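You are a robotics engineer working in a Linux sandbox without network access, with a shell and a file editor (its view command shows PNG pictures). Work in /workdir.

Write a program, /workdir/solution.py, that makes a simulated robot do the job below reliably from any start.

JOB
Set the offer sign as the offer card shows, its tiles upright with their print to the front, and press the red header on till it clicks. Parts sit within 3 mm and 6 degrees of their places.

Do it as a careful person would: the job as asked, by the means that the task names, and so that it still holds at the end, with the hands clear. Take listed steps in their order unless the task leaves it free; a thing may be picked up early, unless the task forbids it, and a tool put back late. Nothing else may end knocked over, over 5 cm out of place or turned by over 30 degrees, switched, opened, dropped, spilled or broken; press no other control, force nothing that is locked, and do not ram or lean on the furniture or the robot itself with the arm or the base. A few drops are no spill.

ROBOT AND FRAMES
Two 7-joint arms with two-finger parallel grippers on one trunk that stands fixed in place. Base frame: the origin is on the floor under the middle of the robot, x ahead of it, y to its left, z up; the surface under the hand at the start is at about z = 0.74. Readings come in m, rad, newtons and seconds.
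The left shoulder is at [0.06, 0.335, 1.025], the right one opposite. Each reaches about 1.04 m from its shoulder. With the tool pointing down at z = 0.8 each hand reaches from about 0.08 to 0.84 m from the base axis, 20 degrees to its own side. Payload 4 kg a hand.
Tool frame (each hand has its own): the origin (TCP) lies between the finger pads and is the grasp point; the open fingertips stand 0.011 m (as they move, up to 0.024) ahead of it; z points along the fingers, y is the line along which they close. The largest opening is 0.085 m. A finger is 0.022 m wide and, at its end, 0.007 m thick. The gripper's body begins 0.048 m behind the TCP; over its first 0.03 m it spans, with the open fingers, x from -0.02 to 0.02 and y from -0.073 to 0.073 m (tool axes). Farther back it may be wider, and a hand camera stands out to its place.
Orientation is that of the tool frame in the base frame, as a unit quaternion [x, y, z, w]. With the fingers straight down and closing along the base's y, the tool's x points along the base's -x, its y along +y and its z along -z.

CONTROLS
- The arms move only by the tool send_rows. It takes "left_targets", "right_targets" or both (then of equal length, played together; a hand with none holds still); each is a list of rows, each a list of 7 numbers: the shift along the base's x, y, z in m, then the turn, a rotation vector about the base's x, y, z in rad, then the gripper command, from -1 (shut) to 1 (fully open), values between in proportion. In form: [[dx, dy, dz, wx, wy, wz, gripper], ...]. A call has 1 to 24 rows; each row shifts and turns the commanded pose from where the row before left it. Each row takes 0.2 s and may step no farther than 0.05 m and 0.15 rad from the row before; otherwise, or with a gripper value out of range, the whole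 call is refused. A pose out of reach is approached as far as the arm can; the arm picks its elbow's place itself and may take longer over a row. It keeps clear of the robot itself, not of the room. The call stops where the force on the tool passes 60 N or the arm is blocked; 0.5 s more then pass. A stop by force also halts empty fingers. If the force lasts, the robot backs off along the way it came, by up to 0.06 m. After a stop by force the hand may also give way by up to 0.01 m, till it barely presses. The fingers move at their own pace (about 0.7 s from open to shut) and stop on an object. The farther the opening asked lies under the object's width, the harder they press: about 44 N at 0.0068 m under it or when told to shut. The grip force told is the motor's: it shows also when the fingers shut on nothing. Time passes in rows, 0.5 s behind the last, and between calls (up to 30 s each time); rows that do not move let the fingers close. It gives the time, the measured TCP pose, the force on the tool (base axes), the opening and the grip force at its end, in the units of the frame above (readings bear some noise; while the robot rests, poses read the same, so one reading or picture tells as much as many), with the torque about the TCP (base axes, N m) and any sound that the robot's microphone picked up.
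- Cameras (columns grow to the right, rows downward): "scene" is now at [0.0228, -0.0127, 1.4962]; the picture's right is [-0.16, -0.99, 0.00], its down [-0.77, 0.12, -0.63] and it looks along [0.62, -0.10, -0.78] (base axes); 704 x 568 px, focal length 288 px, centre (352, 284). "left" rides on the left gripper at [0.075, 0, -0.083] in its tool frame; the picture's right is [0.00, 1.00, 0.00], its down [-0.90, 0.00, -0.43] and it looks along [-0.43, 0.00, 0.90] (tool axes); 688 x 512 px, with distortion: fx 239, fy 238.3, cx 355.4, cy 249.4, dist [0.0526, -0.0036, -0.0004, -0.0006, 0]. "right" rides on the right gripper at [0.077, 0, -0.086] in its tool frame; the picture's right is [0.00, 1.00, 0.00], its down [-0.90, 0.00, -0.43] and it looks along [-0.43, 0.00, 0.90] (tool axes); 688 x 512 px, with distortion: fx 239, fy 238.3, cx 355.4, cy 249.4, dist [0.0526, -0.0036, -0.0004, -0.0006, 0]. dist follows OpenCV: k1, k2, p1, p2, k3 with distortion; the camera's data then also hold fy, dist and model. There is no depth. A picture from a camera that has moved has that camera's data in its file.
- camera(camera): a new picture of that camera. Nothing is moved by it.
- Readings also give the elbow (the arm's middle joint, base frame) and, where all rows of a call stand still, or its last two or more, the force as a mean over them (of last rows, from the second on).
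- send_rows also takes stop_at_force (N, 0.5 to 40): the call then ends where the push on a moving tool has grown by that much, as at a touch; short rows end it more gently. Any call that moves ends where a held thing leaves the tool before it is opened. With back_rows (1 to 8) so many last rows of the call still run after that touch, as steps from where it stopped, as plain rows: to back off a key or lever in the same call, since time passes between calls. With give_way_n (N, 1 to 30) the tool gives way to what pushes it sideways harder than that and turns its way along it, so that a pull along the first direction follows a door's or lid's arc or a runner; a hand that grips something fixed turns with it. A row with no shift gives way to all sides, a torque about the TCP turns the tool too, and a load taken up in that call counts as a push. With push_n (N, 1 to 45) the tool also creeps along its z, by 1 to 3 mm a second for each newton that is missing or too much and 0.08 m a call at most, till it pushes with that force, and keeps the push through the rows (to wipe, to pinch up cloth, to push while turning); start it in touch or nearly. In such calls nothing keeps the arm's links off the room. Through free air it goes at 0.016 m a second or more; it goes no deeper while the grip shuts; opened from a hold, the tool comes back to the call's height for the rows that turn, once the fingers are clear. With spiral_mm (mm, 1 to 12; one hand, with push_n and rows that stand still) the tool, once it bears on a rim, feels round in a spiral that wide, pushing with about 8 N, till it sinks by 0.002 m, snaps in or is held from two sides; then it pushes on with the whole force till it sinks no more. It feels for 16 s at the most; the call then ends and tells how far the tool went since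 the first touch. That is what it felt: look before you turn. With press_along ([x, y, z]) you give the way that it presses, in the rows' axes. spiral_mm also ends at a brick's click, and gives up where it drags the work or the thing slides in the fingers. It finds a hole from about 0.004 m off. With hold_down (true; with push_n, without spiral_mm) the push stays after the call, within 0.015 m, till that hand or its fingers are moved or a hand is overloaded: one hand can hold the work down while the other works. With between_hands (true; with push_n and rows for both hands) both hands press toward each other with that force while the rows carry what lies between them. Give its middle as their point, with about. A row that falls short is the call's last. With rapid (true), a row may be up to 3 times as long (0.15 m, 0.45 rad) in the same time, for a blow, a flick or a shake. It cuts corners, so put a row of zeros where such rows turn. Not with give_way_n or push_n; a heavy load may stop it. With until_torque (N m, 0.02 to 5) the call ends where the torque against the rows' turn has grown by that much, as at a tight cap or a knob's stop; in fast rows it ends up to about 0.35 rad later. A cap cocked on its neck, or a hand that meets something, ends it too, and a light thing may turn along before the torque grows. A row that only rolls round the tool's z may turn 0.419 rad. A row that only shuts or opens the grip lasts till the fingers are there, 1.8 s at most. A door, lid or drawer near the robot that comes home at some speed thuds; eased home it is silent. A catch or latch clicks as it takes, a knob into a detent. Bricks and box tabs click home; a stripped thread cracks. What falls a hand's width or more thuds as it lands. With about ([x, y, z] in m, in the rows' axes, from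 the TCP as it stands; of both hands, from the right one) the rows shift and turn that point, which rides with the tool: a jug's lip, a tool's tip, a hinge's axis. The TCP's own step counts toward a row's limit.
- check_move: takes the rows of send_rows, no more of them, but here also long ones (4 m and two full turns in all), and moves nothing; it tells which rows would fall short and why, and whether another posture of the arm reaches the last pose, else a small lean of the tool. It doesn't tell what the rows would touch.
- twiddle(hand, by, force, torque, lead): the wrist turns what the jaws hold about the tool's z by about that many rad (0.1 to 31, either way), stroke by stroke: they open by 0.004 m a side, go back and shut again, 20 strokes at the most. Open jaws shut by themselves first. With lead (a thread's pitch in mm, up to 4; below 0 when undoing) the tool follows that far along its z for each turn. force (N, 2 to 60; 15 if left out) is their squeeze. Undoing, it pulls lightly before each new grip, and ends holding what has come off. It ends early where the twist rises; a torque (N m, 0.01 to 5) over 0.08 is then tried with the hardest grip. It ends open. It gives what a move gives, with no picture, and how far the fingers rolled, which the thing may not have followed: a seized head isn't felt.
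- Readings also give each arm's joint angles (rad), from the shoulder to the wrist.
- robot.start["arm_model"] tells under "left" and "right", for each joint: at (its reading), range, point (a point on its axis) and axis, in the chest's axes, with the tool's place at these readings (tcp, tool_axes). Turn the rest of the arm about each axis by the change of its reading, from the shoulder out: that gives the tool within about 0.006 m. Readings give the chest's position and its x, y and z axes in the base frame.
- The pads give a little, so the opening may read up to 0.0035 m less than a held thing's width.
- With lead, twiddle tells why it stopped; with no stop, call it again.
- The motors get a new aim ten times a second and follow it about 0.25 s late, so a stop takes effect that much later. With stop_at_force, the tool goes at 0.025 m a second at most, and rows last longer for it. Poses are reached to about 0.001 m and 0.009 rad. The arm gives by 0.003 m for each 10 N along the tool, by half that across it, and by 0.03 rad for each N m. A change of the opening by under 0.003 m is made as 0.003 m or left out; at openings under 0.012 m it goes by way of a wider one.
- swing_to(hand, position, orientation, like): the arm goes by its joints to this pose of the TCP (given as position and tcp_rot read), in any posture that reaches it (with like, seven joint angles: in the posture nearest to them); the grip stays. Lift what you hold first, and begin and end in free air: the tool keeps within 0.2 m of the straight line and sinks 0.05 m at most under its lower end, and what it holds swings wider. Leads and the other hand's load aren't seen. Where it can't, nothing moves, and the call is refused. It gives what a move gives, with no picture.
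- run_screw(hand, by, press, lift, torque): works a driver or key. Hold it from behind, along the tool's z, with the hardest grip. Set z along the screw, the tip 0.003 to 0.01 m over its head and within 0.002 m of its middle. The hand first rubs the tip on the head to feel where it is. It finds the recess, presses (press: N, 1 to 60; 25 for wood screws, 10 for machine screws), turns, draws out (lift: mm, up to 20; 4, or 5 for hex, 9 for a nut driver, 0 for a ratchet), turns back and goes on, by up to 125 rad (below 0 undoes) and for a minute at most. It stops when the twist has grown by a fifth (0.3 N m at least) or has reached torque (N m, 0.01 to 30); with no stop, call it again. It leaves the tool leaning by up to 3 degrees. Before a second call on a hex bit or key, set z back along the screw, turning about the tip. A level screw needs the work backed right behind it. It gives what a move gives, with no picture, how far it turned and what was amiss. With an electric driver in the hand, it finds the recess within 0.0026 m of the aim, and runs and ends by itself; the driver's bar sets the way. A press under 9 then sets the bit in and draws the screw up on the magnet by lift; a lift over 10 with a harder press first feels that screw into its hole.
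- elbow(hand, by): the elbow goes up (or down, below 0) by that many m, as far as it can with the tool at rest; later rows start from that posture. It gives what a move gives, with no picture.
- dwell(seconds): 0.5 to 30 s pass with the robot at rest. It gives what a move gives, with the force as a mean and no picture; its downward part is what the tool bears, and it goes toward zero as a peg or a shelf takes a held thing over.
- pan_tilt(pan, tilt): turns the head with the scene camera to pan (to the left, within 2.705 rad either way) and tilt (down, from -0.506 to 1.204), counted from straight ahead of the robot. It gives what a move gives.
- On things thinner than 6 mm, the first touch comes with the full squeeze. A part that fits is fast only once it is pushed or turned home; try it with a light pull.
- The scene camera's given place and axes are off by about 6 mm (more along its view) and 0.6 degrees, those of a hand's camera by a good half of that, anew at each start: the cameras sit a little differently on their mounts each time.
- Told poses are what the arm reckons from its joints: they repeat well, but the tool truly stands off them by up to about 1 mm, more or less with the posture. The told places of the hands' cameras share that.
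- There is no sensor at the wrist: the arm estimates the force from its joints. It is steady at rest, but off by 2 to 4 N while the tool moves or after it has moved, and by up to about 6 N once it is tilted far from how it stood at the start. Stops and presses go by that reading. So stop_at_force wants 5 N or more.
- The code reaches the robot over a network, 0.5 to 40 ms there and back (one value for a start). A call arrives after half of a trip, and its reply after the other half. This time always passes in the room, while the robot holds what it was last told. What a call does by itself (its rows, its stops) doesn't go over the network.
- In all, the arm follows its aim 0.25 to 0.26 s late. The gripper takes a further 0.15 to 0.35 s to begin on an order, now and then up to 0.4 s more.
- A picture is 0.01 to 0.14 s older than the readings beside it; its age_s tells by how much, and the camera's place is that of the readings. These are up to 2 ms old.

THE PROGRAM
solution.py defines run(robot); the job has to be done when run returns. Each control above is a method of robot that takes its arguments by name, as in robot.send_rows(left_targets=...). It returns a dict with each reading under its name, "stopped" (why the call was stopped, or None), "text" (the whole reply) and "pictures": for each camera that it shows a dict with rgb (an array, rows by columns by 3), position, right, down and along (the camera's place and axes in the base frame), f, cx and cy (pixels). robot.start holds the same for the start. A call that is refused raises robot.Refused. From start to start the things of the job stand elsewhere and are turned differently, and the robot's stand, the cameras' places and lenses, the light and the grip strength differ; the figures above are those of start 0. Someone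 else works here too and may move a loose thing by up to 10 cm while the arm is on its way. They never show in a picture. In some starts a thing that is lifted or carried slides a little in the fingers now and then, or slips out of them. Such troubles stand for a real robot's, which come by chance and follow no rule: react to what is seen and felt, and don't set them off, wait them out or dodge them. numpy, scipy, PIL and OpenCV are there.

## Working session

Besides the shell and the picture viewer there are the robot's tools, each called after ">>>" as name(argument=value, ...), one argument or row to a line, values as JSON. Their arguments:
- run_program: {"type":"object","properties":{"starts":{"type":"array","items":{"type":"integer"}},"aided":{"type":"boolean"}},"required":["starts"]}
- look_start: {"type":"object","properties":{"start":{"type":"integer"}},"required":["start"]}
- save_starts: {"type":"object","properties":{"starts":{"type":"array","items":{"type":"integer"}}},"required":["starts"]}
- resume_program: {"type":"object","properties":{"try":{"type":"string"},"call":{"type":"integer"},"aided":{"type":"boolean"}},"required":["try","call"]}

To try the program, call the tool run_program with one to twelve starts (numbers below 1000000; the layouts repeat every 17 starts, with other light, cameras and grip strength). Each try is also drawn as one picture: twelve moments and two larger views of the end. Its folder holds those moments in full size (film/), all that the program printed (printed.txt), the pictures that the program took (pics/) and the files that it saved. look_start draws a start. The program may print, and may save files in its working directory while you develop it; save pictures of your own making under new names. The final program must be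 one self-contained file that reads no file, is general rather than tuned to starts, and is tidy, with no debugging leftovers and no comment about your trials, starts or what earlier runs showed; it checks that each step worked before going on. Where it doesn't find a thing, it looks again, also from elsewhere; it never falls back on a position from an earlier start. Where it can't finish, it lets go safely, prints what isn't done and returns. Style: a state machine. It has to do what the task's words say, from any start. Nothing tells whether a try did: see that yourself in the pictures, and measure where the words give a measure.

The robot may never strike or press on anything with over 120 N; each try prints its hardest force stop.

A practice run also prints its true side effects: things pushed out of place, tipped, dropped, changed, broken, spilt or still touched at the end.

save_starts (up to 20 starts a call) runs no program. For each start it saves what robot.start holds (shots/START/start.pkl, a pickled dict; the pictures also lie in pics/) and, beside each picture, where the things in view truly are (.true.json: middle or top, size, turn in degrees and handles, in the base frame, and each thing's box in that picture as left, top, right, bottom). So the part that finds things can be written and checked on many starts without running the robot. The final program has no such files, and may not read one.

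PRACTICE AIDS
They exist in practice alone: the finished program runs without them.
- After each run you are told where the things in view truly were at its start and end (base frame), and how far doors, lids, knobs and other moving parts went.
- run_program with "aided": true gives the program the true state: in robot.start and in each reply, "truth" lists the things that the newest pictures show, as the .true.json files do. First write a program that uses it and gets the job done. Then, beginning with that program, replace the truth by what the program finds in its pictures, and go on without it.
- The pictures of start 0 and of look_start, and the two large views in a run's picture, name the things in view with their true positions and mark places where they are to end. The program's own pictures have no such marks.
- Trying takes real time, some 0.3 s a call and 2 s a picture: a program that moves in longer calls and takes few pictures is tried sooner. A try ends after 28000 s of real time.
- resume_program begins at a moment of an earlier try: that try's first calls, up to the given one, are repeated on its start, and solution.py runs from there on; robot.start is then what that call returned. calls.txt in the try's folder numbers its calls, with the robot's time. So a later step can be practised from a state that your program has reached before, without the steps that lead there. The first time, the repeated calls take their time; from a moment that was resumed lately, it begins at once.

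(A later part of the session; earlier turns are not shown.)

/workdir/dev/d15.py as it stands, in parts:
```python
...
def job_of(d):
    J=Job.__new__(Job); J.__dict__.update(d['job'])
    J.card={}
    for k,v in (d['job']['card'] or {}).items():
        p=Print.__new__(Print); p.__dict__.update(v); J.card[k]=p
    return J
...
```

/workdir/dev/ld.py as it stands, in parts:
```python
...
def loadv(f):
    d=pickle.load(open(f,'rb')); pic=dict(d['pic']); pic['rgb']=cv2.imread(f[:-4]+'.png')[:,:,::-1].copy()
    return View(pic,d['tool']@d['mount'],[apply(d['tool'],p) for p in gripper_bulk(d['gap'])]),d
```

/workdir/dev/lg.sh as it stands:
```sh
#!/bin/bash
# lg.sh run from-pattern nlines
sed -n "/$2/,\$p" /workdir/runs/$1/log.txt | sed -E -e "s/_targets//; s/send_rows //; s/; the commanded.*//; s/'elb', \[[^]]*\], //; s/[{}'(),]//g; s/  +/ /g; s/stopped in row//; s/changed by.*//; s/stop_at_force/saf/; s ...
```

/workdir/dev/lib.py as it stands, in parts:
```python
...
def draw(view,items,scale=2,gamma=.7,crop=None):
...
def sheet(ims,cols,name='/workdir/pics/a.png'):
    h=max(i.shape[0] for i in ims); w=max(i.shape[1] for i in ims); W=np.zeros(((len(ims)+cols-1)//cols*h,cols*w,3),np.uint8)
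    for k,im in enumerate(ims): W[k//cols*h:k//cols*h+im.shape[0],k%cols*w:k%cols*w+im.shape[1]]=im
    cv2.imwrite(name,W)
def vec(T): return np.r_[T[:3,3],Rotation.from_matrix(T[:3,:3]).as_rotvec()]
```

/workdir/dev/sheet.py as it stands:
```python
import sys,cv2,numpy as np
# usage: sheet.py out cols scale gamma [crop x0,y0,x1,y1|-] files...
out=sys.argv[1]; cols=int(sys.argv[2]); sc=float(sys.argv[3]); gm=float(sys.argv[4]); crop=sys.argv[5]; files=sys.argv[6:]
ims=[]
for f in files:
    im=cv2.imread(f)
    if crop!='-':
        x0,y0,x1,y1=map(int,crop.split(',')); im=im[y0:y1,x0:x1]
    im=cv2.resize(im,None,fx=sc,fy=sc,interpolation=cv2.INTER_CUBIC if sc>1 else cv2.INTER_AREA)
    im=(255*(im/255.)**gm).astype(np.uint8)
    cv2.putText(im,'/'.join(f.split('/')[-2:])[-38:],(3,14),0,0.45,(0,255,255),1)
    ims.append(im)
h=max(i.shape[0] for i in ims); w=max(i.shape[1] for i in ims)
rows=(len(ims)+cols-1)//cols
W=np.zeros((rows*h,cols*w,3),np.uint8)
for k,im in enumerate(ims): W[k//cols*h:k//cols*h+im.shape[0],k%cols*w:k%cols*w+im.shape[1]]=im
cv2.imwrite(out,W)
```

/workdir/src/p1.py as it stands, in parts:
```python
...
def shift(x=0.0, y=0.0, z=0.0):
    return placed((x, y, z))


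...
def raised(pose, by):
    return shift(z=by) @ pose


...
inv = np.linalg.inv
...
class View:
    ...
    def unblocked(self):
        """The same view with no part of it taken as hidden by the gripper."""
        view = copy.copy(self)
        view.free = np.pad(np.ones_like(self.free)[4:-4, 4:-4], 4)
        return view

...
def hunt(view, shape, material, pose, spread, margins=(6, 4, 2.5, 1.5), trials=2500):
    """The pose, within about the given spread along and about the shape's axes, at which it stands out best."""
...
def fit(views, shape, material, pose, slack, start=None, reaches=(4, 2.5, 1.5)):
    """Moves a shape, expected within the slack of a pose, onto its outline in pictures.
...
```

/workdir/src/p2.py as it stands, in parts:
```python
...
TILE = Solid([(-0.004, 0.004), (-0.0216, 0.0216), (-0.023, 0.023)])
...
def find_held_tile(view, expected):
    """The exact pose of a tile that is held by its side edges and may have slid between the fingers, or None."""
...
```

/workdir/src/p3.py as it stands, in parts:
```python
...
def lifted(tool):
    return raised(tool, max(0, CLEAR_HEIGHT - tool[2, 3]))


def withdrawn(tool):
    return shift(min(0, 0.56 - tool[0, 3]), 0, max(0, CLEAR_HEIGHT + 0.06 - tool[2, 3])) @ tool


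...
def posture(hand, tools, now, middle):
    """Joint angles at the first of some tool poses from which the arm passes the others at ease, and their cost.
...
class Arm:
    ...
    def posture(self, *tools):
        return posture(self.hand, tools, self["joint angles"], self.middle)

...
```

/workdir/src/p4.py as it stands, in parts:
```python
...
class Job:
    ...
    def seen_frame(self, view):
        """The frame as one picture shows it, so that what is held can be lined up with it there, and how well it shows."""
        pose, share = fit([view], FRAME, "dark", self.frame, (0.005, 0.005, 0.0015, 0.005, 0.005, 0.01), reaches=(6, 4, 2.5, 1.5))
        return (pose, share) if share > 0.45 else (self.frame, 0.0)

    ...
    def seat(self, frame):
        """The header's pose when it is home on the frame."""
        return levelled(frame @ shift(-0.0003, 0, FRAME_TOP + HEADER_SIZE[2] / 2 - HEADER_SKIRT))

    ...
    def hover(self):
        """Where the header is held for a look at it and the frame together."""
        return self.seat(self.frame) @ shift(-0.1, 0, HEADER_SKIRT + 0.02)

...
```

```bash
cd /workdir && grep "STATE" runs/022_start42/log.txt | sed -n '27,200p' | awk '{printf "%s@%s/%s ", $2,$5,$9}'; echo; dev/lg.sh 022_start42 "STATE pick_tile after call 1[2-4]" 40
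```

```text
insert_tile@137/7 check_tile@143/7 pick_tile@145/6 find_dropped_tile@149/6 drag_tile@166/6 find_dropped_tile@171/6 drag_tile@188/6 find_dropped_tile@193/6 drag_tile@210/6 find_dropped_tile@215/6 drag_tile@233/6 find_dropped_tile@238/6 drag_tile@256/6 find_dropped_tile@261/6 drag_tile@279/6 recover@279/6 check_tile@282/6 pick_tile@284/6 find_stand@288/6 pick_tile@292/6 carry_tile@299/6 insert_tile@301/6 check_tile@333/6 recover@334/6 check_tile@337/6 pick_tile@339/5 carry_tile@348/5 insert_tile@350/5 check_tile@356/5 pick_tile@358/4 carry_tile@368/4 insert_tile@370/4 check_tile@376/4 pick_tile@378/3 carry_tile@388/3 insert_tile@390/3 check_tile@396/3 pick_tile@398/2 carry_tile@405/2 insert_tile@407/2 check_tile@413/2 pick_tile@415/1 carry_tile@425/1 insert_tile@427/1 check_tile@433/1 find_header@435/0 pick_header@445/0 find_header@449/0 pick_header@459/0 set_header@467/0 check_header@478/0 press_header@482/0 check_header@487/0 press_header@489/0 check_header@494/0 press_header@496/0 check_header@501/0 press_header@503/0 check_header@508/0 press_header@510/0 check_header@515/0 press_header@517/0 check_header@522/0 press_header@524/0 check_header@529/0 press_header@531/0 check_header@545/0 
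STATE pick_tile after call 125 t 239.8 open 7
 #126 right: 3 t 241.0 r [0.4884 -0.1012 1.0503] F [0.2 -0.8 1.6] gap 0.0556 [0.8 0.9 -1.3] 
 #127 swing_to t 247.6 r [0.4499 -0.4004 1.0798] F [0.3 -0.2 2.1] gap 0.0556 [-0.0 0.9 0.3] 
 #128 right: 2 t 248.5 r [0.45 -0.4003 1.0799] F [0.3 -0.2 2.1] gap 0.0556 [-0.0 0.9 0.3] 
 #129 swing_to t 252.8 l [0.5598 0.2763 1.0499] F [-0.4 0.4 0.2] gap 0.0556 [-0.4 0.9 0.2] 
 #130 left: 6 t 254.5 l [0.5684 0.2767 0.8454] F [-0.1 0.8 -1.7] gap 0.0616 [-0.9 0.4 0.7] 
 #131 look v131_pick_tile_l
 fit STAND wood 0.86 [ 0.2 -0.5 -0.9 -2.2 3.9 -2.5] at [0.6578 0.207 0.7391]
 fit STANDING_TILE any 1.0 [ 0.8 -0.2 -0. -0.1 -0.1 -3.3] at [0.5728 0.2759 0.769 ]
 #132 left: 6 saf: 10 t 257.1 l [0.569 0.2761 0.7945] F [0.9 0.0 -0.9] gap 0.0616 [-1.0 0.2 0.8] 
 #133 look v133_pick_tile_l
 fit STANDING_TILE any 0.92 [-0.2 0.2 -0.7 0.6 -1. 8.5] at [0.5726 0.276 0.7683]
 #134 left: 1 t 259.0 l [0.5691 0.2758 0.7952] F [0.2 0.2 -0.7] gap 0.0439 [-1.0 0.2 0.8] 
 #135 left: 4 t 260.4 l [0.5688 0.2757 0.8201] F [0.2 -1.3 -1.6] gap 0.0439 [-1.0 0.3 0.8] 
STATE carry_tile after call 135 t 260.4 open 7
 #136 left: 14 t 263.8 l [0.6052 -0.0344 0.9804] F [-0.3 0.1 -0.2] gap 0.0439 [-0.5 1.1 -0.3] 
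 #137 left: 3 t 265.1 l [0.6649 -0.0342 0.9801] F [-1.4 -0.1 -2.2] gap 0.0439 [-0.6 1.2 -0.3] 
STATE insert_tile after call 137 t 265.1 open 7
 #138 look v138_insert_tile_l
 fit FRAME dark 0.86 [-0. -0.8 -0. 1.2 -1. -4.3] at [ 0.6692 -0.0609 0.74 ]
 fit TILE any 0.96 [-0.6 -0.1 -1. 1.2 12. 1.5] at [ 0.6677 -0.0343 0.9522]
 #139 left: 1 t 265.9 l [0.6652 -0.035 0.972] F [0.5 0.0 -0.6] gap 0.0439 [-0.6 1.1 -0.3] 
 #140 look v140_insert_tile_l
 fit FRAME dark 0.87 [ 0.4 -0.2 -0. 2.7 -2.7 -2.3] at [ 0.6695 -0.0604 0.74 ]
 fit TILE any 0.95 [-0.1 0. -0.3 0.2 -0. 0.5] at [ 0.6683 -0.0351 0.9438]
 #141 left: 1 t 266.8 l [0.6653 -0.0352 0.9721] F [0.7 0.0 -0.4] gap 0.0439 [-0.6 1.1 -0.3] 
 #142 left: 6 saf: 8 t 268.6 l [0.6655 -0.0357 0.9469] F [1.3 0.8 -0.5] gap 0.0439 [-0.6 1.1 -0.3] 
 #143 left: 1 t 269.8 l [0.6655 -0.0348 0.9469] F [0.6 1.5 -1.0] gap 0.0556 [-0.6 1.1 -0.3] 
STATE check_tile after call 143 t 269.8 open 7
 #144 left: 8 t 271.9 l [0.4892 -0.0198 0.9896] F [0.0 -1.0 0.5] gap 0.0556 [-0.4 0.7 -0.4] 
 #145 look v145_check_tile_l
 fit FRAME dark 1.0 [ 0.7 -0.4 -0.3 1.2 -0.1 0.5] at [ 0.6698 -0.0605 0.7397]
STATE pick_tile after call 145 t 271.9 open 6
 #146 left: 3 t 273.6 l [0.4888 -0.0207 1.0507] F [-0.5 -0.6 -1.5] gap 0.0616 [-0.3 0.9 -0.5] 
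 #147 swing_to t 276.4 l [0.5595 0.2783 1.05] F [1.1 -0.6 -1.0] gap 0.0616 [-0.2 0.8 0.1] 
 #148 left: 9 t 278.8 l [0.7371 0.2779 0.8445] F [0.5 -0.5 -1.0] gap 0.0616 [-0.7 0.6 0.4] 
 #149 look v149_pick_tile_l
 fit STAND wood 0.89 [-0.1 0.1 -0.8 0.6 1.1 2.2] at [0.6577 0.207 0.7392]
STATE find_dropped_tile after call 149 t 278.8 open 6
 #150 left: 5 t 280.4 l [0.7374 0.2781 0.9905] F [-0.1 0.8 -0.7] gap 0.0616 [-0.6 0.9 0.3] 
```

```bash
cd /workdir && python3 dev/sheet.py pics/a.png 3 0.8 0.8 - runs/022_start42/v{149,15?,16?}*.png runs/022_start42/v{288,302,305}*.png; ls runs/022_start42/v{149,15?,16?}*.png; dev/lg.sh 022_start42 "STATE pick_tile after call 292" 30
```

```text
runs/022_start42/v149_pick_tile_l.png
runs/022_start42/v153_find_dropped_tile_l.png
runs/022_start42/v156_find_dropped_tile_l.png
runs/022_start42/v159_find_dropped_tile_l.png
runs/022_start42/v163_find_dropped_tile_l.png
runs/022_start42/v166_find_dropped_tile_l.png
STATE pick_tile after call 292 t 477.0 open 6
 #293 swing_to t 479.1 l [0.7112 0.2811 0.9896] F [0.4 0.1 -0.2] gap 0.062 [0.3 0.8 -0.4] 
 #294 left: 5 t 480.7 l [0.7103 0.2811 0.8446] F [-0.3 -0.3 -0.3] gap 0.062 [0.4 0.4 -0.6] 
 #295 look v295_pick_tile_l
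 fit STAND wood 0.88 [-0.1 -0.1 -0.3 0.1 -0. -1.6] at [0.6381 0.2025 0.7397]
 fit STANDING_TILE any 0.79 [ 1.5 -0.3 -0.2 -0.1 2.4 2.5] at [0.7167 0.281 0.7688]
 #296 left: 6 saf: 10 t 483.4 l [0.7123 0.28 0.7947] F [-0.4 -0.3 -0.3] gap 0.062 [0.4 0.3 -0.6] 
 #297 look v297_pick_tile_l
 fit STANDING_TILE any 0.79 [-0.3 1.1 -0.5 -0.2 3.6 -9.7] at [0.7163 0.282 0.7683]
 #298 left: 1 t 485.1 l [0.7124 0.2806 0.7946] F [0.0 -0.3 -0.3] gap 0.0439 [0.4 0.3 -0.6] 
 #299 left: 4 t 486.4 l [0.7121 0.2809 0.8195] F [0.4 -1.0 -1.5] gap 0.0439 [0.4 0.4 -0.6] 
STATE carry_tile after call 299 t 486.4 open 6
 #300 left: 16 t 490.1 l [0.6041 -0.0861 0.9798] F [0.2 -0.3 -0.8] gap 0.0439 [0.5 1.0 -1.0] 
 #301 left: 3 t 491.3 l [0.6638 -0.0858 0.9791] F [0.0 1.0 -1.2] gap 0.0439 [0.5 1.1 -0.9] 
STATE insert_tile after call 301 t 491.3 open 6
 #302 look v302_insert_tile_l
 fit FRAME dark 0.82 [-0.1 -0.6 -0.7 -2.3 -2.1 -2.2] at [ 0.6691 -0.0607 0.7393]
 fit TILE any 0.72 [ 0. -0.1 -0.6 -0.4 24.8 -2. ] at [ 0.6679 -0.0859 0.9522]
 #303 left: 1 t 492.3 l [0.6625 -0.0857 0.9708] F [-0.1 1.8 -1.9] gap 0.0439 [0.5 1.1 -0.9] 
 #304 look v304_insert_tile_l
 fit FRAME dark 0.81 [ 0.3 -0.4 -0. 3.8 -1.3 -2.2] at [ 0.6694 -0.0605 0.74 ]
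 fit TILE any 0.71 [-0.1 -0.1 -0.4 0.1 -2.3 -1. ] at [ 0.6671 -0.0858 0.9436]
 #305 left: 1 t 493.1 l [0.6635 -0.0859 0.9704] F [-0.6 1.5 -1.3] gap 0.0439 [0.5 1.1 -0.9] 
 #306 left: 6 saf: 8 t 495.0 l [0.6648 -0.0855 0.9554] F [1.7 -1.4 0.4] gap 0.0439 [0.5 1.0 -0.9]  6  the force on the tool 
 #307 left: 2 t 495.9 l [0.662 -0.0854 0.9732] F [0.3 -0.9 -1.5] gap 0.0439 [0.5 1.1 -0.9] 
 #308 look v308_insert_tile_l
 fit FRAME dark 0.82 [ 0.1 -0.8 -1. -3. -1.3 -2.5] at [ 0.6693 -0.0609 0.739 ]
 fit TILE any 0.71 [-0. -0.2 -0.4 0.4 -4.2 -1.7] at [ 0.6664 -0.0857 0.9455]
 #309 left: 1 t 496.8 l [0.6618 -0.0853 0.971] F [-0.6 -0.2 -0.4] gap 0.0439 [0.5 1.1 -0.9] 
 #310 left: 6 saf: 8 t 498.5 l [0.6636 -0.0856 0.961] F [2.4 -0.6 -1.0] gap 0.0439 [0.5 1.0 -0.9]  6  the force on the tool [ WARN:0@0.099] global loadsave.cpp:275 findDecoder imread_('runs/022_start42/v305*.png'): can't open/read file: check file path/integrity
Traceback (most recent call last):
  File "/workdir/dev/sheet.py", line 9, in <module>
    im=cv2.resize(im,None,fx=sc,fy=sc,interpolation=cv2.INTER_CUBIC if sc>1 else cv2.INTER_AREA)
cv2.error: OpenCV(4.12.0) /io/opencv/modules/imgproc/src/resize.cpp:4208: error: (-215:Assertion failed) !ssize.empty() in function 'resize'
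```

View /workdir/pics/a.png

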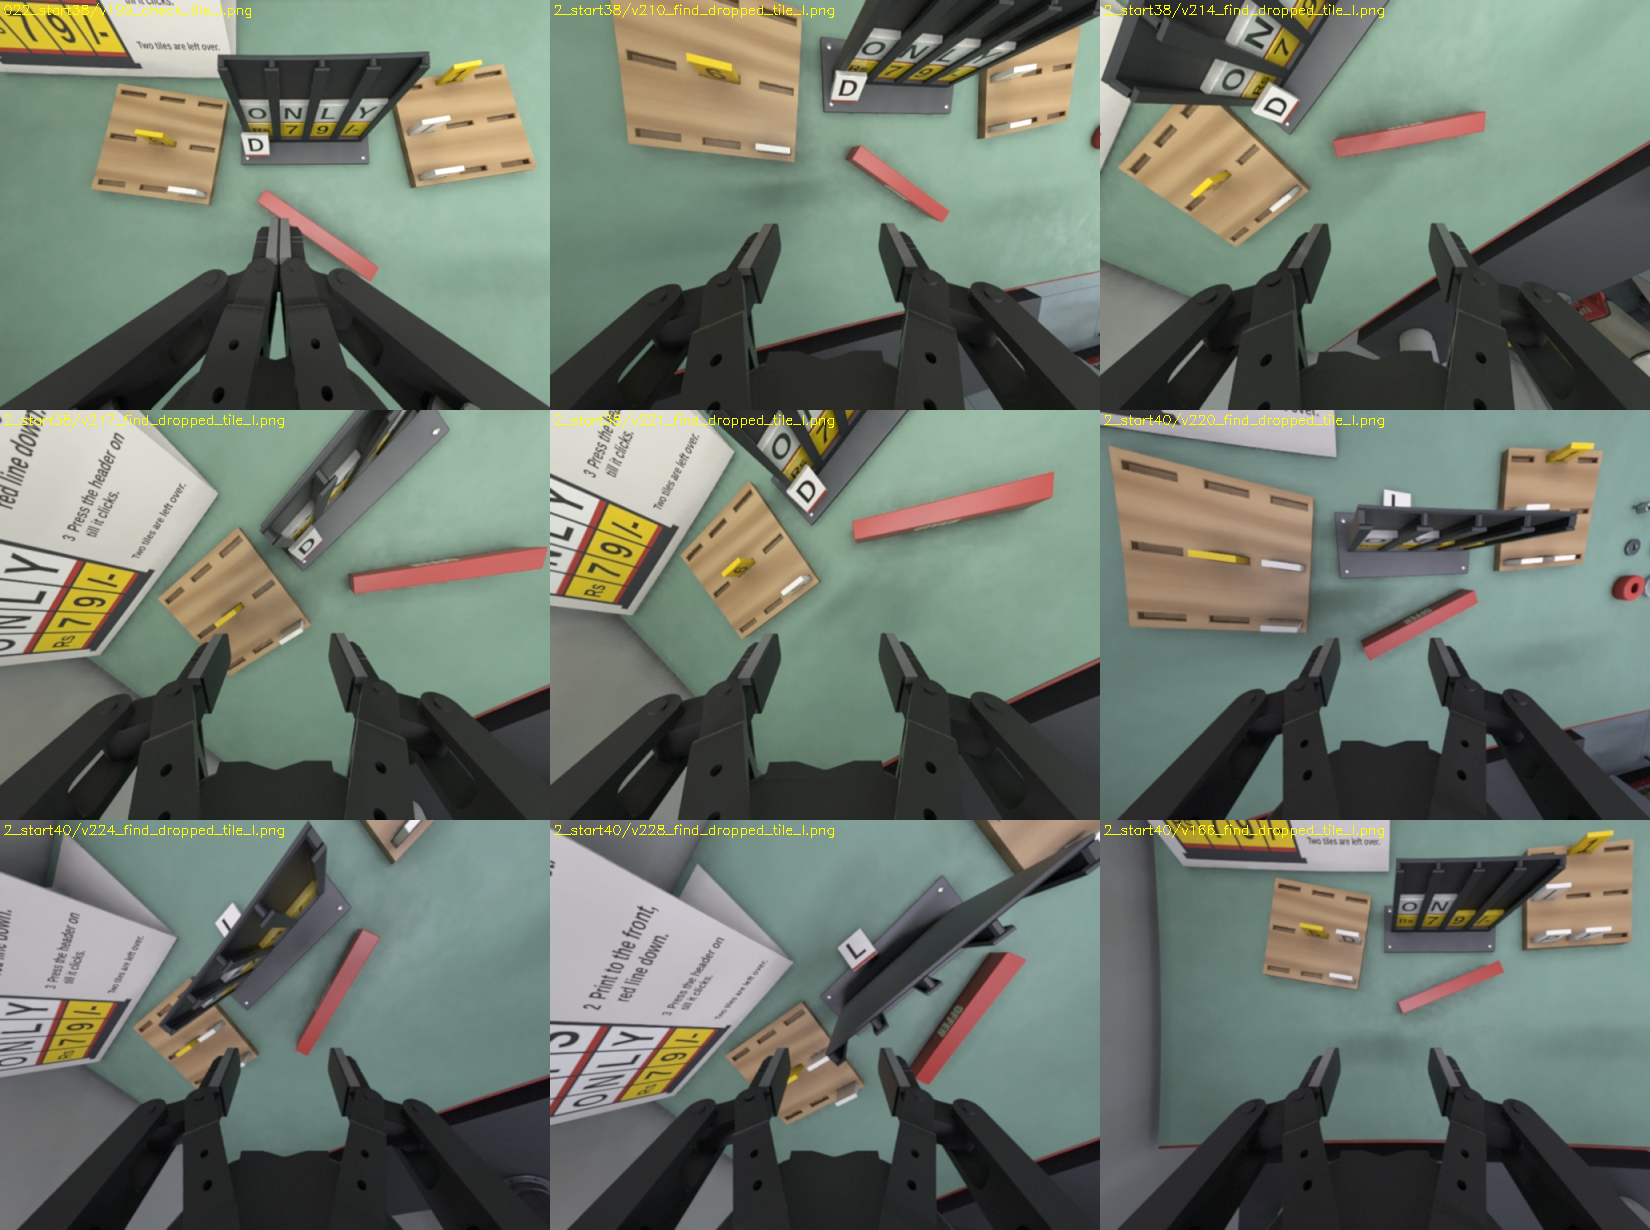

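```bash
cd /workdir && python3 dev/sheet.py pics/a.png 3 0.7 1 - runs/022_start42/v{149,156,295,302,308,480}*.png 2>&1 | tail -1; ls runs/022_start42/v4[6-9]*.png; dev/lg.sh 022_start42 "#466" 44
```

```text
runs/022_start42/v463_pick_header_r.png
runs/022_start42/v465_pick_header_r.png
runs/022_start42/v471_set_header_r.png
runs/022_start42/v474_set_header_r.png
runs/022_start42/v482_check_header_r.png
runs/022_start42/v489_check_header_r.png
runs/022_start42/v496_check_header_r.png
 #466 right: 1 t 749.5 r [0.4785 -0.0307 0.7728] F [2.6 -1.0 2.2] gap 0.026 [0.3 1.1 -2.4] 
 #467 right: 3 t 750.6 r [0.4784 -0.0304 0.793] F [1.4 -0.5 1.2] gap 0.026 [0.2 1.1 -2.4] 
STATE set_header after call 467 t 750.6 open 0
 #468 right: 7 t 752.5 r [0.4784 -0.0309 1.0502] F [2.3 -0.2 0.3] gap 0.026 [0.2 1.7 -2.2] 
 #469 swing_to t 763.4 r [0.5602 -0.061 1.0497] F [1.0 1.6 0.4] gap 0.026 [-0.3 1.3 1.3] 
 #470 right: 3 t 764.5 r [0.5693 -0.0609 0.9673] F [0.3 1.4 2.3] gap 0.026 [-0.3 1.1 1.4] 
 #471 look v471_set_header_r
 fit HEADER red 1.0 [-0.1 0.3 -3.3 5.6 -2.7 0.8] at [ 0.5691 -0.0597 0.9502]
 fit FRAME dark 1.0 [-1.1 0.4 -0.4 1.9 1. 1.8] at [ 0.6681 -0.0597 0.7396]
 #472 right: 1 t 765.4 r [0.569 -0.0621 0.9708] F [0.0 1.4 2.0] gap 0.026 [-0.3 1.1 1.4] 
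 #473 right: 5 t 766.9 r [0.6679 -0.0614 0.9696] F [0.9 1.3 1.3] gap 0.026 [-0.3 1.4 1.4] 
 #474 look v474_set_header_r
 fit HEADER red 0.98 [-0. -0.3 0.5 -1.5 -1.5 -0.6] at [ 0.6677 -0.0606 0.9529]
 #475 right: 3 t 768.1 r [0.6679 -0.0611 0.9539] F [1.1 0.9 0.6] gap 0.026 [-0.3 1.3 1.4] 
 #476 right: 6 saf: 10 t 769.8 r [0.6687 -0.0608 0.9397] F [4.2 0.5 5.0] gap 0.026 [-0.3 1.3 1.4] 
 #477 right: 1 t 771.4 r [0.6688 -0.0607 0.9397] F [1.7 0.8 2.4] gap 0.0464 [-0.3 1.3 1.4] 
 #478 right: 2 t 772.3 r [0.6681 -0.0608 0.9873] F [0.5 0.8 1.4] gap 0.0464 [-0.3 1.4 1.3] 
STATE check_header after call 478 t 772.3 open 0
 #479 right: 5 t 774.6 r [0.5607 -0.0606 1.0495] F [1.0 0.1 1.9] gap 0.0464 [-0.3 1.3 1.3] 
 #480 swing_to t 782.4 r [0.4891 -0.1006 1.0503] F [1.1 -0.1 1.7] gap 0.0464 [0.4 0.7 -0.9] 
 #481 right: 3 t 783.6 r [0.4888 -0.1009 0.9899] F [0.6 -0.8 2.7] gap 0.0464 [0.4 0.5 -1.0] 
 #482 look v482_check_header_r
 fit FRAME dark 0.69 [ 0.7 -0.7 -1.4 -3.2 2.9 -0.4] at [ 0.6699 -0.0609 0.7386]
 fit HEADER red 0.96 [ -0. -0.7 -0.3 12.1 -20.9 14.1] at [ 0.6711 -0.0609 0.9218]
STATE press_header after call 482 t 783.6 open 0
 #483 swing_to t 786.0 r [0.6654 -0.0601 0.9907] F [0.7 -1.4 2.1] gap 0.0464 [0.2 0.7 -0.7] 
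 #484 right: 2 t 787.5 r [0.6651 -0.061 0.9905] F [0.6 -1.2 2.2] gap 0.0 [0.2 0.7 -0.7] 
 #485 right: 7 saf: 8 t 789.4 r [0.6652 -0.0607 0.9695] F [0.3 -1.8 8.5] gap 0.0 [0.3 0.6 -0.7] 
 #486 right: 4 t 790.9 r [0.6647 -0.0605 1.0016] F [-0.3 -1.0 1.2] gap 0.0 [0.2 0.7 -0.7] 
 #487 right: 1 t 792.4 r [0.6646 -0.0604 1.0005] F [-0.3 -1.0 1.2] gap 0.0848 [0.2 0.7 -0.7] 
STATE check_header after call 487 t 792.4 open 0
 #488 right: 7 t 795.1 r [0.489 -0.1003 0.9901] F [0.2 -1.5 1.7] gap 0.0848 [0.5 0.5 -1.1] 
 #489 look v489_check_header_r
 fit FRAME dark 0.67 [ 0.4 -1.4 -1.6 -5.7 4. -2.5] at [ 0.6696 -0.0616 0.7384]
 fit HEADER red 0.96 [ 0.2 -1.2 -0.8 16.5 -18.6 17. ] at [ 0.671 -0.0608 0.9215]
STATE press_header after call 489 t 795.1 open 0
 #490 swing_to t 797.4 r [0.665 -0.0599 0.9901] F [0.4 -0.7 2.6] gap 0.0848 [0.5 0.7 -0.8] 
 #491 right: 2 t 799.4 r [0.6649 -0.0602 0.9905] F [0.5 -0.8 2.9] gap 0.0 [0.5 0.7 -0.8] 
 #492 right: 7 saf: 8 t 801.3 r [0.6654 -0.0594 0.9695] F [-1.1 -1.0 8.5] gap 0.0 [0.5 0.6 -0.9] 
 #493 right: 4 t 802.6 r [0.6644 -0.0603 1.0013] F [0.1 -1.4 1.5] gap 0.0 [0.4 0.7 -0.8] 
 #494 right: 1 t 804.1 r [0.6646 -0.06 1.0013] F [0.4 -1.7 1.4] gap 0.0852 [0.4 0.7 -0.8] 
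STATE check_header after call 494 t 804.1 open 0
 #495 right: 7 t 806.0 r [0.4891 -0.1003 0.9903] F [0.4 -0.8 1.8] gap 0.0852 [0.7 0.6 -1.2] 
 #496 look v496_check_header_r
```

```bash
cd /workdir && python3 dev/sheet.py pics/a.png 3 0.7 1 - runs/022_start42/v{149,156,295,302,308,482}*.png; dev/lg.sh 022_start42 "STATE press_header after call 531" 18
```

```text
STATE press_header after call 531 t 861.4 open 0
 #532 swing_to t 863.8 r [0.6652 -0.0598 0.9902] F [0.7 -0.6 1.9] gap 0.0852 [0.5 0.7 -0.8] 
 #533 right: 2 t 865.9 r [0.6646 -0.0596 0.9908] F [0.3 -0.4 1.4] gap 0.0 [0.5 0.7 -0.8] 
 #534 right: 7 saf: 8 t 868.2 r [0.665 -0.0601 0.9695] F [-0.5 -0.8 3.2] gap 0.0 [0.5 0.6 -0.9]  7  the force on the tool 
 #535 right: 1 t 868.9 r [0.6651 -0.0601 0.9695] F [-1.5 -1.3 6.2] gap 0.0 [0.5 0.6 -0.9] 
 #536 right: 1 t 869.6 r [0.6651 -0.0602 0.9694] F [-2.8 -2.0 9.7] gap 0.0 [0.5 0.6 -0.9] 
 #537 right: 1 t 870.3 r [0.6651 -0.0601 0.9694] F [-2.3 -2.1 12.9] gap 0.0 [0.5 0.6 -0.9] 
 #538 right: 1 t 871.0 r [0.6652 -0.0601 0.9693] F [-5.0 -3.1 16.7] gap 0.0 [0.5 0.6 -0.9] 
 #539 right: 1 t 871.8 r [0.6651 -0.0601 0.9692] F [-4.5 -3.6 19.7] gap 0.0 [0.5 0.6 -0.9] 
 #540 right: 1 t 872.5 r [0.6651 -0.0601 0.9692] F [-7.5 -4.4 23.8] gap 0.0 [0.5 0.6 -0.9] 
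 #541 right: 1 t 873.2 r [0.6651 -0.0601 0.9691] F [-8.6 -5.1 27.2] gap 0.0 [0.5 0.6 -0.9] 
 #542 right: 1 t 873.9 r [0.665 -0.0601 0.969] F [-9.8 -5.9 30.7] gap 0.0 [0.5 0.6 -0.9] 
 #543 right: 1 t 874.6 r [0.6646 -0.0606 0.9684] F [-10.8 -7.3 33.4] gap 0.0 [0.5 0.6 -0.9] snap
 #544 right: 6 t 876.4 r [0.665 -0.0602 1.0011] F [0.1 -0.2 2.0] gap 0.0 [0.4 0.7 -0.8] 
 #545 right: 1 t 878.1 r [0.6651 -0.0601 1.0008] F [0.2 -0.1 1.9] gap 0.0848 [0.4 0.7 -0.8] 
STATE check_header after call 545 t 878.1 open 0
 #546 right: 4 t 879.4 r [0.5595 -0.0603 1.0497] F [1.1 -0.4 1.4] gap 0.0848 [0.5 0.8 -1.0] 
 #547 swing_to t 886.1 r [0.4504 -0.3996 1.0805] F [0.1 0.8 1.4] gap 0.0848 [-0.4 1.0 0.6] 
```

View /workdir/pics/a.png

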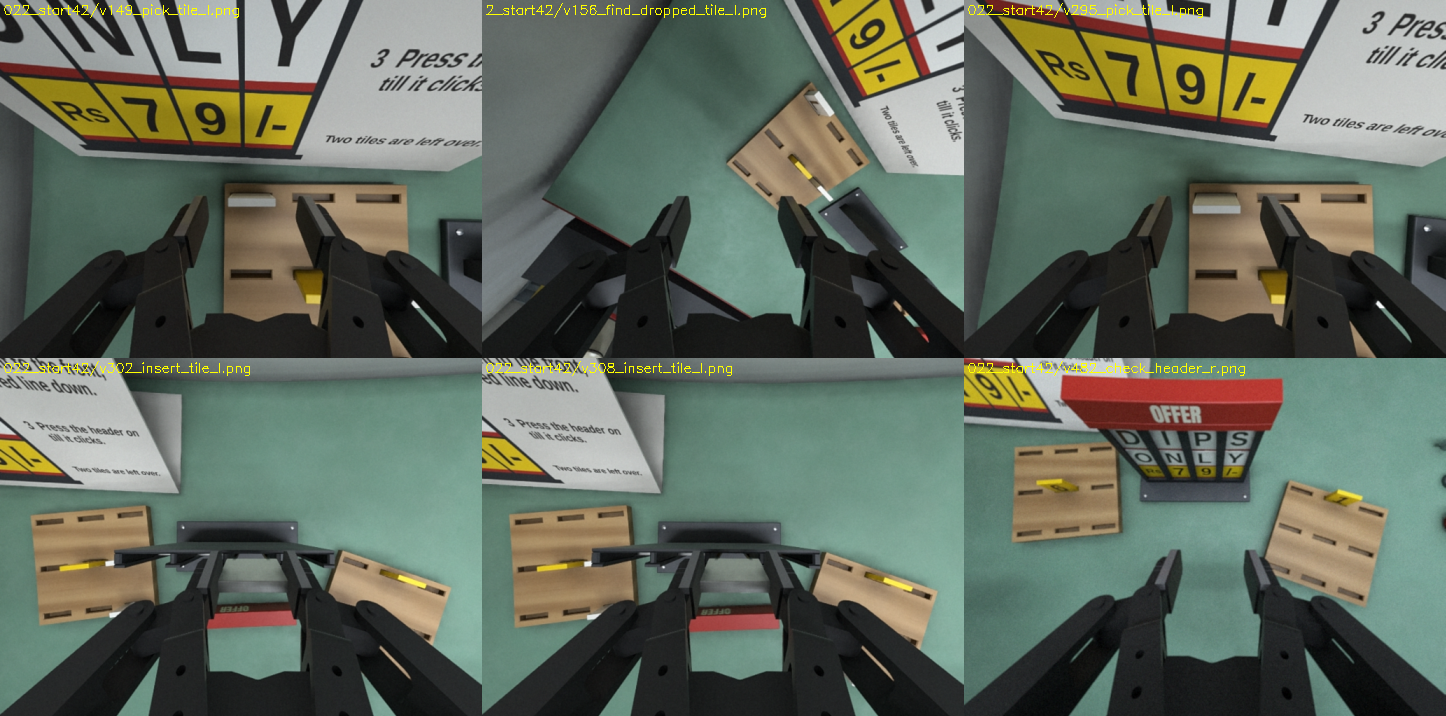

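```bash
cd /workdir && for f in runs/0{10,11,13,14,16,22}_*/log.txt; do awk -v f=$f '/^STATE/{s=$2} /left the tool/{print f, s, $1, $2,$3,$4,$5,$6}' $f; done | cut -c1-120; cat dev/d15.py dev/ld.py; cat > dev/d20.py <<'EOF'
import sys; sys.path.insert(0,'/workdir/dev')
from d15 import *
v,d=loadv('runs/022_start39/v308_turn_header_r.pkl'); J=job_of(d)
g=J.final_grip; hov=J.hover()@g; above=raised(J.seat(J.frame),0.02)@g
for now in ([0,0,0,1.5,2.2,-0.9,0.6],):
  for tools in ([lifted(hov),hov,above],[withdrawn(lifted(hov)),hov,above],[withdrawn(lifted(hov))],[hov],[above]):
    j,c=posture('right',tools,np.array(now),J.frame[1,3]); print(j.round(2),round(c,2))
print(g.round(3))
EOF
python3 dev/d20.py
```

```text
runs/011_start6/log.txt set_header #260 send_rows {'left_targets': 6} t 460.2
runs/013_start10/log.txt turn_header #53 swing_to {} t 126.7 ('r',
runs/016_start10/log.txt carry_tile #57 send_rows {'left_targets': 13} t 134.1
runs/016_start33/log.txt set_header #268 send_rows {'right_targets': 9} t 477.3
runs/022_start38/log.txt carry_tile #194 send_rows {'left_targets': 3} t 349.2
runs/022_start40/log.txt carry_tile #153 send_rows {'left_targets': 16} t 272.4
import sys; sys.path.insert(0,'/workdir/dev')
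from ld import *
def job_of(d):
    J=Job.__new__(Job); J.__dict__.update(d['job'])
    J.card={}
    for k,v in (d['job']['card'] or {}).items():
        p=Print.__new__(Print); p.__dict__.update(v); J.card[k]=p
    return J
if __name__=='__main__':
  ims=[]
  for f in sys.argv[1:]:
    v,d=loadv(f); J=job_of(d); s=f.split('/')[1][4:]+' '+f.split('/')[2][:4]+':'
    for sp in J.stray_tiles(v):
        t=measure_flat_tile(v,sp,J.settled); s+=f' {sp[:3,3].round(3)}'
        if t is not None:
            p=read_tile(v,t); s+=f' -> {t[:3,3].round(3)} yaw {math.degrees(heading(t)):.0f} n{-t[2,0]:.3f} {p.colour[0]} ink {int(p.inked)} {p.likeness(J.card[J.open_places[0]]):.2f};'
    print(s)
import sys; sys.path.insert(0,'/workdir/dev')
from lib import *
import collections
def loadv(f):
    d=pickle.load(open(f,'rb')); pic=dict(d['pic']); pic['rgb']=cv2.imread(f[:-4]+'.png')[:,:,::-1].copy()
    return View(pic,d['tool']@d['mount'],[apply(d['tool'],p) for p in gripper_bulk(d['gap'])]),d
[ 0.    0.85 -0.    1.09 -0.91  1.34  1.86] 2.55
[ 0.    0.54 -0.    1.48 -0.92  1.29  1.92] 2.59
[ 0.15  0.55  0.24  1.48  2.11 -1.38 -1.16] 0.46
[ 0.08  0.88  0.18  1.12  2.1  -1.37 -1.19] 0.46
[ 0.03  1.22  0.15  0.4   2.13 -1.57 -1.52] 2.19
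[[ 0.     1.     0.    -0.   ]
 [ 0.643 -0.     0.766 -0.032]
 [ 0.766  0.    -0.643  0.013]
 [ 0.     0.     0.     1.   ]]
```

```bash
cd /workdir && dev/lg.sh 022_start39 "#347" 13; dev/lg.sh 022_start44 "#281" 3; grep -E "#(315|351|290) " runs/022_start39/calls.txt runs/022_start44/calls.txt | cut -c1-400;  grep -E "^ *(315|316|351|290)[ :.]" runs/022_start39/calls.txt runs/022_start44/calls.txt | cut -c1-400; head -3 runs/022_start39/calls.txt | cut -c1-200
```

```text
 #347 look v347_pick_header_r
 fit HEADER red 0.81 [-0.4 0.6 -1.9 -2.5 0.2 -4.2] at [ 0.5163 -0.0589 0.7571]
 #348 right: 1 t 661.5 r [0.5131 -0.0595 0.7725] F [0.9 -0.4 1.5] gap 0.0264 [-0.9 -0.9 0.1] 
 #349 right: 3 t 662.6 r [0.5133 -0.0596 0.7924] F [1.1 -0.6 -0.3] gap 0.0264 [-1.0 -0.9 0.2] 
STATE set_header after call 349 t 662.6 open 0
 #350 right: 7 t 664.6 r [0.5137 -0.0599 1.0507] F [0.4 2.7 -0.4] gap 0.0264 [-1.9 -0.7 1.4] 
 #351 swing_to REFUSED it found no way there; nothing moved
 #352 swing_to REFUSED it found no way there; nothing moved
 #353 swing_to t 668.4 r [0.5249 -0.0597 1.0498] F [2.2 0.1 2.1] gap 0.026 [-1.0 -0.3 0.9] 
 #354 swing_to REFUSED it found no way there; nothing moved
 #355 swing_to t 670.1 r [0.5318 -0.0606 1.0507] F [0.7 0.8 1.0] gap 0.026 [-0.6 -0.1 0.8] 
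 #356 swing_to REFUSED it found no way there; nothing moved
STATE recover after call 356 t 670.1 open 0
 #281 look v281_turn_header_l
 fit HEADER red 0.92 [-0.2 0.2 -2.6 -7.8 -1.1 -0.8] at [ 0.5228 -0.1824 1.0386]
 #282 left: 5 saf: 10 t 515.6 l [0.5208 -0.1352 1.0906] F [-0.8 -1.4 -0.9] gap 0.0496 [2.0 -0.7 0.4] 
runs/022_start39/calls.txt:290 532.6 s send_rows
runs/022_start39/calls.txt:315 598.2 s swing_to
runs/022_start39/calls.txt:316 602.3 s swing_to
runs/022_start39/calls.txt:351 681.0 s send_rows
runs/022_start44/calls.txt:290 535.0 s swing_to
runs/022_start44/calls.txt:315 599.7 s send_rows
runs/022_start44/calls.txt:316 599.7 s camera
runs/022_start44/calls.txt:351 658.4 s send_rows
1 7.3 s swing_to
2 8.2 s send_rows
3 16.7 s swing_to
```

```bash
cd /workdir && sed -n 1,60p dev/lib.py | cut -c1-220; cat > dev/d21.py <<'EOF'
import sys; sys.path.insert(0,'/workdir/dev')
from d15 import *
ims=[]
for f in sys.argv[1:]:
    v,d=loadv(f); J=job_of(d); e=d['tool']@J.held
    p=find_held_tile(v,e); fr,s=J.seen_frame(v)
    print(f[5:30],(vec(inv(e)@p)*1000).round(1), (inv(d['tool'])@p)[:3,3])
    ims.append(draw(v.unblocked(),[(TILE,e)],5,0.6,(355,310)))
    ims.append(draw(v.unblocked(),[(TILE,p)],5,0.6,(355,310)))
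sheet(ims,2)
EOF
python3 dev/d21.py runs/022_start42/v{138,302}*.pkl
```

```text
import pickle,glob,json,sys,os,time
import numpy as np
np.set_printoptions(precision=4,suppress=True,linewidth=200)
for _f in sorted(glob.glob('/workdir/src/p*.py')): exec(compile(open(_f).read(),_f,'exec'))
def toolT(r,h): return placed(r[h+'_position'],Rotation.from_quat(r[h+'_tcp_rot']).as_matrix())
def draw(view,items,scale=2,gamma=.7,crop=None):
    im=(255*(view.image[:,:,::-1]/255)**gamma).astype(np.uint8); im=cv2.resize(im,None,fx=scale,fy=scale,interpolation=cv2.INTER_CUBIC); al=[]
    for sh,po in items:
        _,px,n=traced(view,sh,po)
        for u in px: cv2.circle(im,tuple(np.round((u+.5)*scale-.5).astype(int)),1,(255,0,255),-1); al.append(u)
    if crop:
        c=np.median(al,0)*scale if al else np.array(im.shape[1::-1])/2; c=np.clip(c,[crop[0]//2,crop[1]//2],[im.shape[1]-crop[0]//2,im.shape[0]-crop[1]//2]).astype(int)
        im=im[c[1]-crop[1]//2:c[1]+crop[1]//2,c[0]-crop[0]//2:c[0]+crop[0]//2]
    return im
def sheet(ims,cols,name='/workdir/pics/a.png'):
    h=max(i.shape[0] for i in ims); w=max(i.shape[1] for i in ims); W=np.zeros(((len(ims)+cols-1)//cols*h,cols*w,3),np.uint8)
    for k,im in enumerate(ims): W[k//cols*h:k//cols*h+im.shape[0],k%cols*w:k%cols*w+im.shape[1]]=im
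    cv2.imwrite(name,W)
def vec(T): return np.r_[T[:3,3],Rotation.from_matrix(T[:3,:3]).as_rotvec()]
022_start42/v138_insert_t [-0.6 -0.1 -1.   1.2 12.   1.5] [-0.0078  0.0001  0.027 ]
022_start42/v302_insert_t [ 0.  -0.1 -0.6 -0.4 24.8 -2. ] [-0.0082  0.0001  0.026 ]
```

View /workdir/pics/a.png

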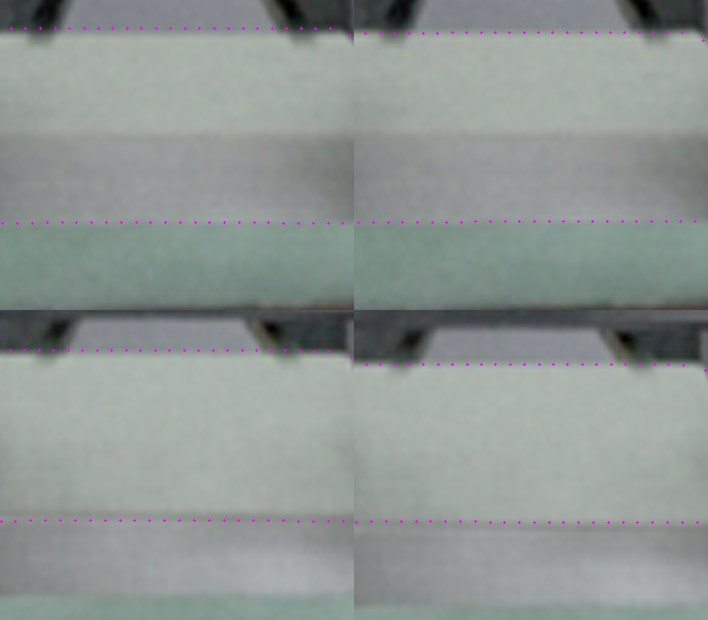

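```bash
cd /workdir && cat > dev/d22.py <<'EOF'
import sys; sys.path.insert(0,'/workdir/dev')
from d15 import *
from multiprocessing import Pool
def one(f):
    v,d=loadv(f); J=job_of(d); e=d['tool']@J.held; v=v.unblocked()
    p,s=fit([v], TILE, "any", e, (0.0015, 0.0003, 0.001, 0.004, 0.02, 0.004), reaches=(3, 2, 1.5))
    start = hunt(v, TILE, "any", e, (0.012, 0.001, 0.012, 0, 0.3, 0), (2, 1.5, 1.5, 1), 7000)
    q,t=fit([v], TILE, "any", e, (0.005, 0.0003, 0.005, 0.004, 0.1, 0.004), start, (2, 1.5))
    low=lambda P:(inv(e)@P@shift(z=-.023))[:3,3]*1000+(0,0,23)
    return f,s,t,low(p),low(q),vec(inv(e)@q)[4]
if __name__=='__main__':
    fs=sorted(glob.glob('runs/022_*/v*insert_tile*.pkl')+glob.glob('runs/021_*/v*insert_tile*.pkl'))
    R=Pool(os.cpu_count()).map(one,fs); pickle.dump(R,open('/tmp/held.pkl','wb'))
    s=np.array([r[1] for r in R]); t=np.array([r[2] for r in R]); print(len(R),np.percentile(s,[1,5,10,25,50]),np.percentile(t-s,[1,10,50,90,99]))
    for r in R:
        if r[1]<.8 or abs(r[3][0]-r[4][0])>1.2: print(r[0][5:22],round(r[1],2),round(r[2],2),r[3].round(1),r[4].round(1),round(r[5],2))
EOF
nproc; time python3 dev/d22.py | head -60
```

```text
2
244 [0.4807 0.574  0.6815 0.7798 0.863 ] [-0.4018 -0.0701  0.      0.0538  0.3647]
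021_start2/v054_i 0.55 0.71 [-0.2  0.   1.3] [-2.4 -0.  -9.9] 0.16
021_start2/v056_i 0.8 0.9 [ 0.4 -0.  -0.1] [ 0.2  0.  -6.8] -0.03
021_start2/v169_i 0.85 0.77 [ 1.2  0.3 -1.5] [3.8 0.2 0.5] -0.15
021_start2/v171_i 0.86 0.76 [0.2 0.  0. ] [ 2.6 -0.   1.9] -0.13
021_start2/v407_i 0.85 0.85 [ 1.9  0.7 -1. ] [-0.2  0.7 -2.1] 0.05
021_start4/v136_i 0.7 0.83 [-0.   0.2 -0. ] [ 4. -0. -4.] -0.13
021_start4/v138_i 0.78 0.9 [-0.5 -0.   0.4] [ 1.1  0.  -5.2] -0.04
022_start34/v040_ 0.58 0.58 [-0.5  0.  -0.3] [-0.6  0.  -0.7] 0.01
022_start34/v042_ 0.65 0.65 [-0.1  0.   0. ] [-0.1  0.   0.1] 0.0
022_start34/v062_ 0.79 0.79 [-0.1  0.  -0.2] [-0.1 -0.  -0.4] 0.0
022_start34/v080_ 0.57 0.59 [-0.4  0.1  1.4] [-0.1  0.   2.7] -0.01
022_start34/v082_ 0.52 0.41 [ 0.3 -0.   0.7] [ 1.5 -0.  -6.9] -0.05
022_start34/v100_ 0.97 0.61 [ 0.9  0.  -1.2] [-4.7 -0.1 -1.2] 0.11
022_start34/v102_ 0.97 1.0 [ 0.  -0.  -0.2] [-5.8 -0.  -0.1] 0.13
022_start34/v140_ 0.79 0.83 [-0.5 -0.  -1.4] [-0.7  0.1 -3.1] 0.01
022_start34/v177_ 0.89 0.84 [-0.4  0.  -0.9] [-2.  -0.1 -8.5] 0.09
022_start34/v256_ 0.76 1.0 [-0.7 -0.  -0.3] [-0.8  0.  -0.1] 0.02
022_start35/v040_ 0.68 0.74 [ 0.1  0.1 -1.6] [-0.4  0.1 -3.9] 0.0
022_start35/v042_ 0.68 0.73 [-0.2  0.  -0.9] [-0.3 -0.  -2.1] -0.01
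022_start35/v060_ 0.78 0.78 [-0.4  0.  -0.4] [-0.5  0.  -0.8] 0.0
022_start35/v062_ 0.77 0.77 [-0.1  0.  -0.1] [-0.1 -0.  -0.3] 0.0
022_start35/v079_ 0.75 0.75 [-0.4  0.1 -0.5] [-0.6  0.1 -1.2] 0.01
022_start35/v081_ 0.75 0.76 [-0.   0.  -0.3] [-0.2  0.  -1. ] -0.0
022_start35/v118_ 0.92 0.8 [-0.8 -0.  -1. ] [-2.3 -0.1 -7.9] 0.15
022_start35/v138_ 0.78 0.88 [-0.2  0.  -1.6] [-0.8 -0.  -4.8] 0.01
022_start35/v193_ 0.91 0.75 [-0.4 -0.  -0.9] [-2.1 -0.  -9.4] 0.16
022_start35/v212_ 0.53 0.92 [ 0.7  0.1 -1.4] [-0.4  0.  -6.9] -0.0
022_start36/v041_ 0.78 0.83 [-0.4 -0.  -0.6] [ -2.5  -0.1 -10.5] 0.16
022_start36/v043_ 0.75 0.75 [-0.1 -0.  -0.3] [-0.2 -0.  -0.5] -0.0
022_start36/v062_ 0.79 0.79 [-0.1  0.  -0.4] [-0.1  0.  -1. ] -0.0
022_start36/v080_ 0.74 0.74 [-0.3  0.  -0.3] [-0.3 -0.  -0.7] 0.0
022_start36/v082_ 0.75 0.75 [-0.   0.  -0.2] [-0.1  0.  -0.4] -0.0
022_start36/v099_ 0.97 0.57 [ 1.5 -0.  -1.3] [-6.  -0.1 -1.3] 0.16
022_start36/v101_ 0.99 0.5 [ 0.1 -0.  -0.4] [-3.2 -0.1 -0.6] 0.08
022_start36/v231_ 0.9 0.82 [-0.9 -0.  -0.8] [ -3.   -0.  -10.4] 0.15
022_start36/v233_ 0.88 0.82 [-0.1  0.1 -0.4] [-2.   0.1 -9.4] 0.15
022_start36/v250_ 0.94 0.8 [ 1.3  0.  -1.1] [ 9.4 -0.  -1. ] -0.2
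022_start36/v252_ 1.0 0.64 [ 0.1 -0.  -0.4] [-6.5 -0.  -0.3] 0.15
022_start37/v040_ 0.71 0.71 [-0.2  0.  -0.6] [-0.4  0.  -1.4] 0.0
022_start37/v042_ 0.75 0.75 [-0.1  0.  -0.3] [-0.1 -0.  -0.8] -0.0
022_start37/v062_ 0.79 0.79 [-0.1 -0.  -0.2] [-0.2  0.  -0.5] -0.0
022_start37/v080_ 0.65 0.84 [-0.3  0.  -0.4] [-1.9 -0.1 -8.6] 0.16
022_start37/v082_ 0.66 0.66 [-0.1 -0.  -0.2] [-0.1 -0.  -0.6] -0.0
022_start37/v140_ 0.93 0.76 [ 0.8  0.  -0.8] [ -1.6   0.  -11.8] 0.1
022_start37/v142_ 0.93 0.81 [-0.1  0.1 -0.2] [-1.7  0.  -7.6] 0.1
022_start37/v176_ 0.88 0.81 [-0.4  0.1 -0.8] [ -2.3   0.1 -10.5] 0.15
022_start37/v196_ 0.92 0.73 [-0.4 -0.  -0.8] [-2.4  0.  -9.5] 0.15
022_start37/v198_ 0.92 0.73 [-0.   0.  -0.2] [ -2.1   0.1 -10.2] 0.09
022_start37/v216_ 0.86 0.78 [-0.5 -0.  -0.6] [-2.  -0.1 -8.5] 0.15
022_start37/v233_ 0.86 0.76 [-0.  -0.  -0.7] [-1.7 -0.1 -9.2] 0.15
022_start38/v041_ 0.77 0.76 [-0.1  0.1 -0.8] [-0.3  0.  -1.8] 0.01
022_start38/v043_ 0.77 0.76 [-0.   0.1 -0.2] [-0.1  0.1 -0.5] -0.0
022_start38/v060_ 0.76 0.76 [-0.3  0.  -0.6] [-0.4  0.  -0.9] 0.0
022_start38/v062_ 0.76 0.74 [-0.  0. -0.] [-0.   0.  -0.1] -0.0
022_start38/v079_ 0.73 0.73 [-0.4  0.1 -0.4] [-0.5  0.1 -1. ] 0.0
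022_start38/v081_ 0.72 0.72 [-0.1  0.  -0.2] [-0.1  0.  -0.5] -0.0
022_start38/v099_ 0.7 0.84 [ 0.3 -0.  -0.9] [-0.3  0.  -6. ] 0.0
022_start38/v101_ 0.69 0.82 [-0.1 -0.1 -0.9] [-0.5  0.1 -5.3] -0.02
022_start38/v118_ 0.91 0.86 [-0.8  0.  -0.9] [-2.6  0.  -8.9] 0.16
real	0m24.960s
user	0m45.347s
sys	0m3.138s
```

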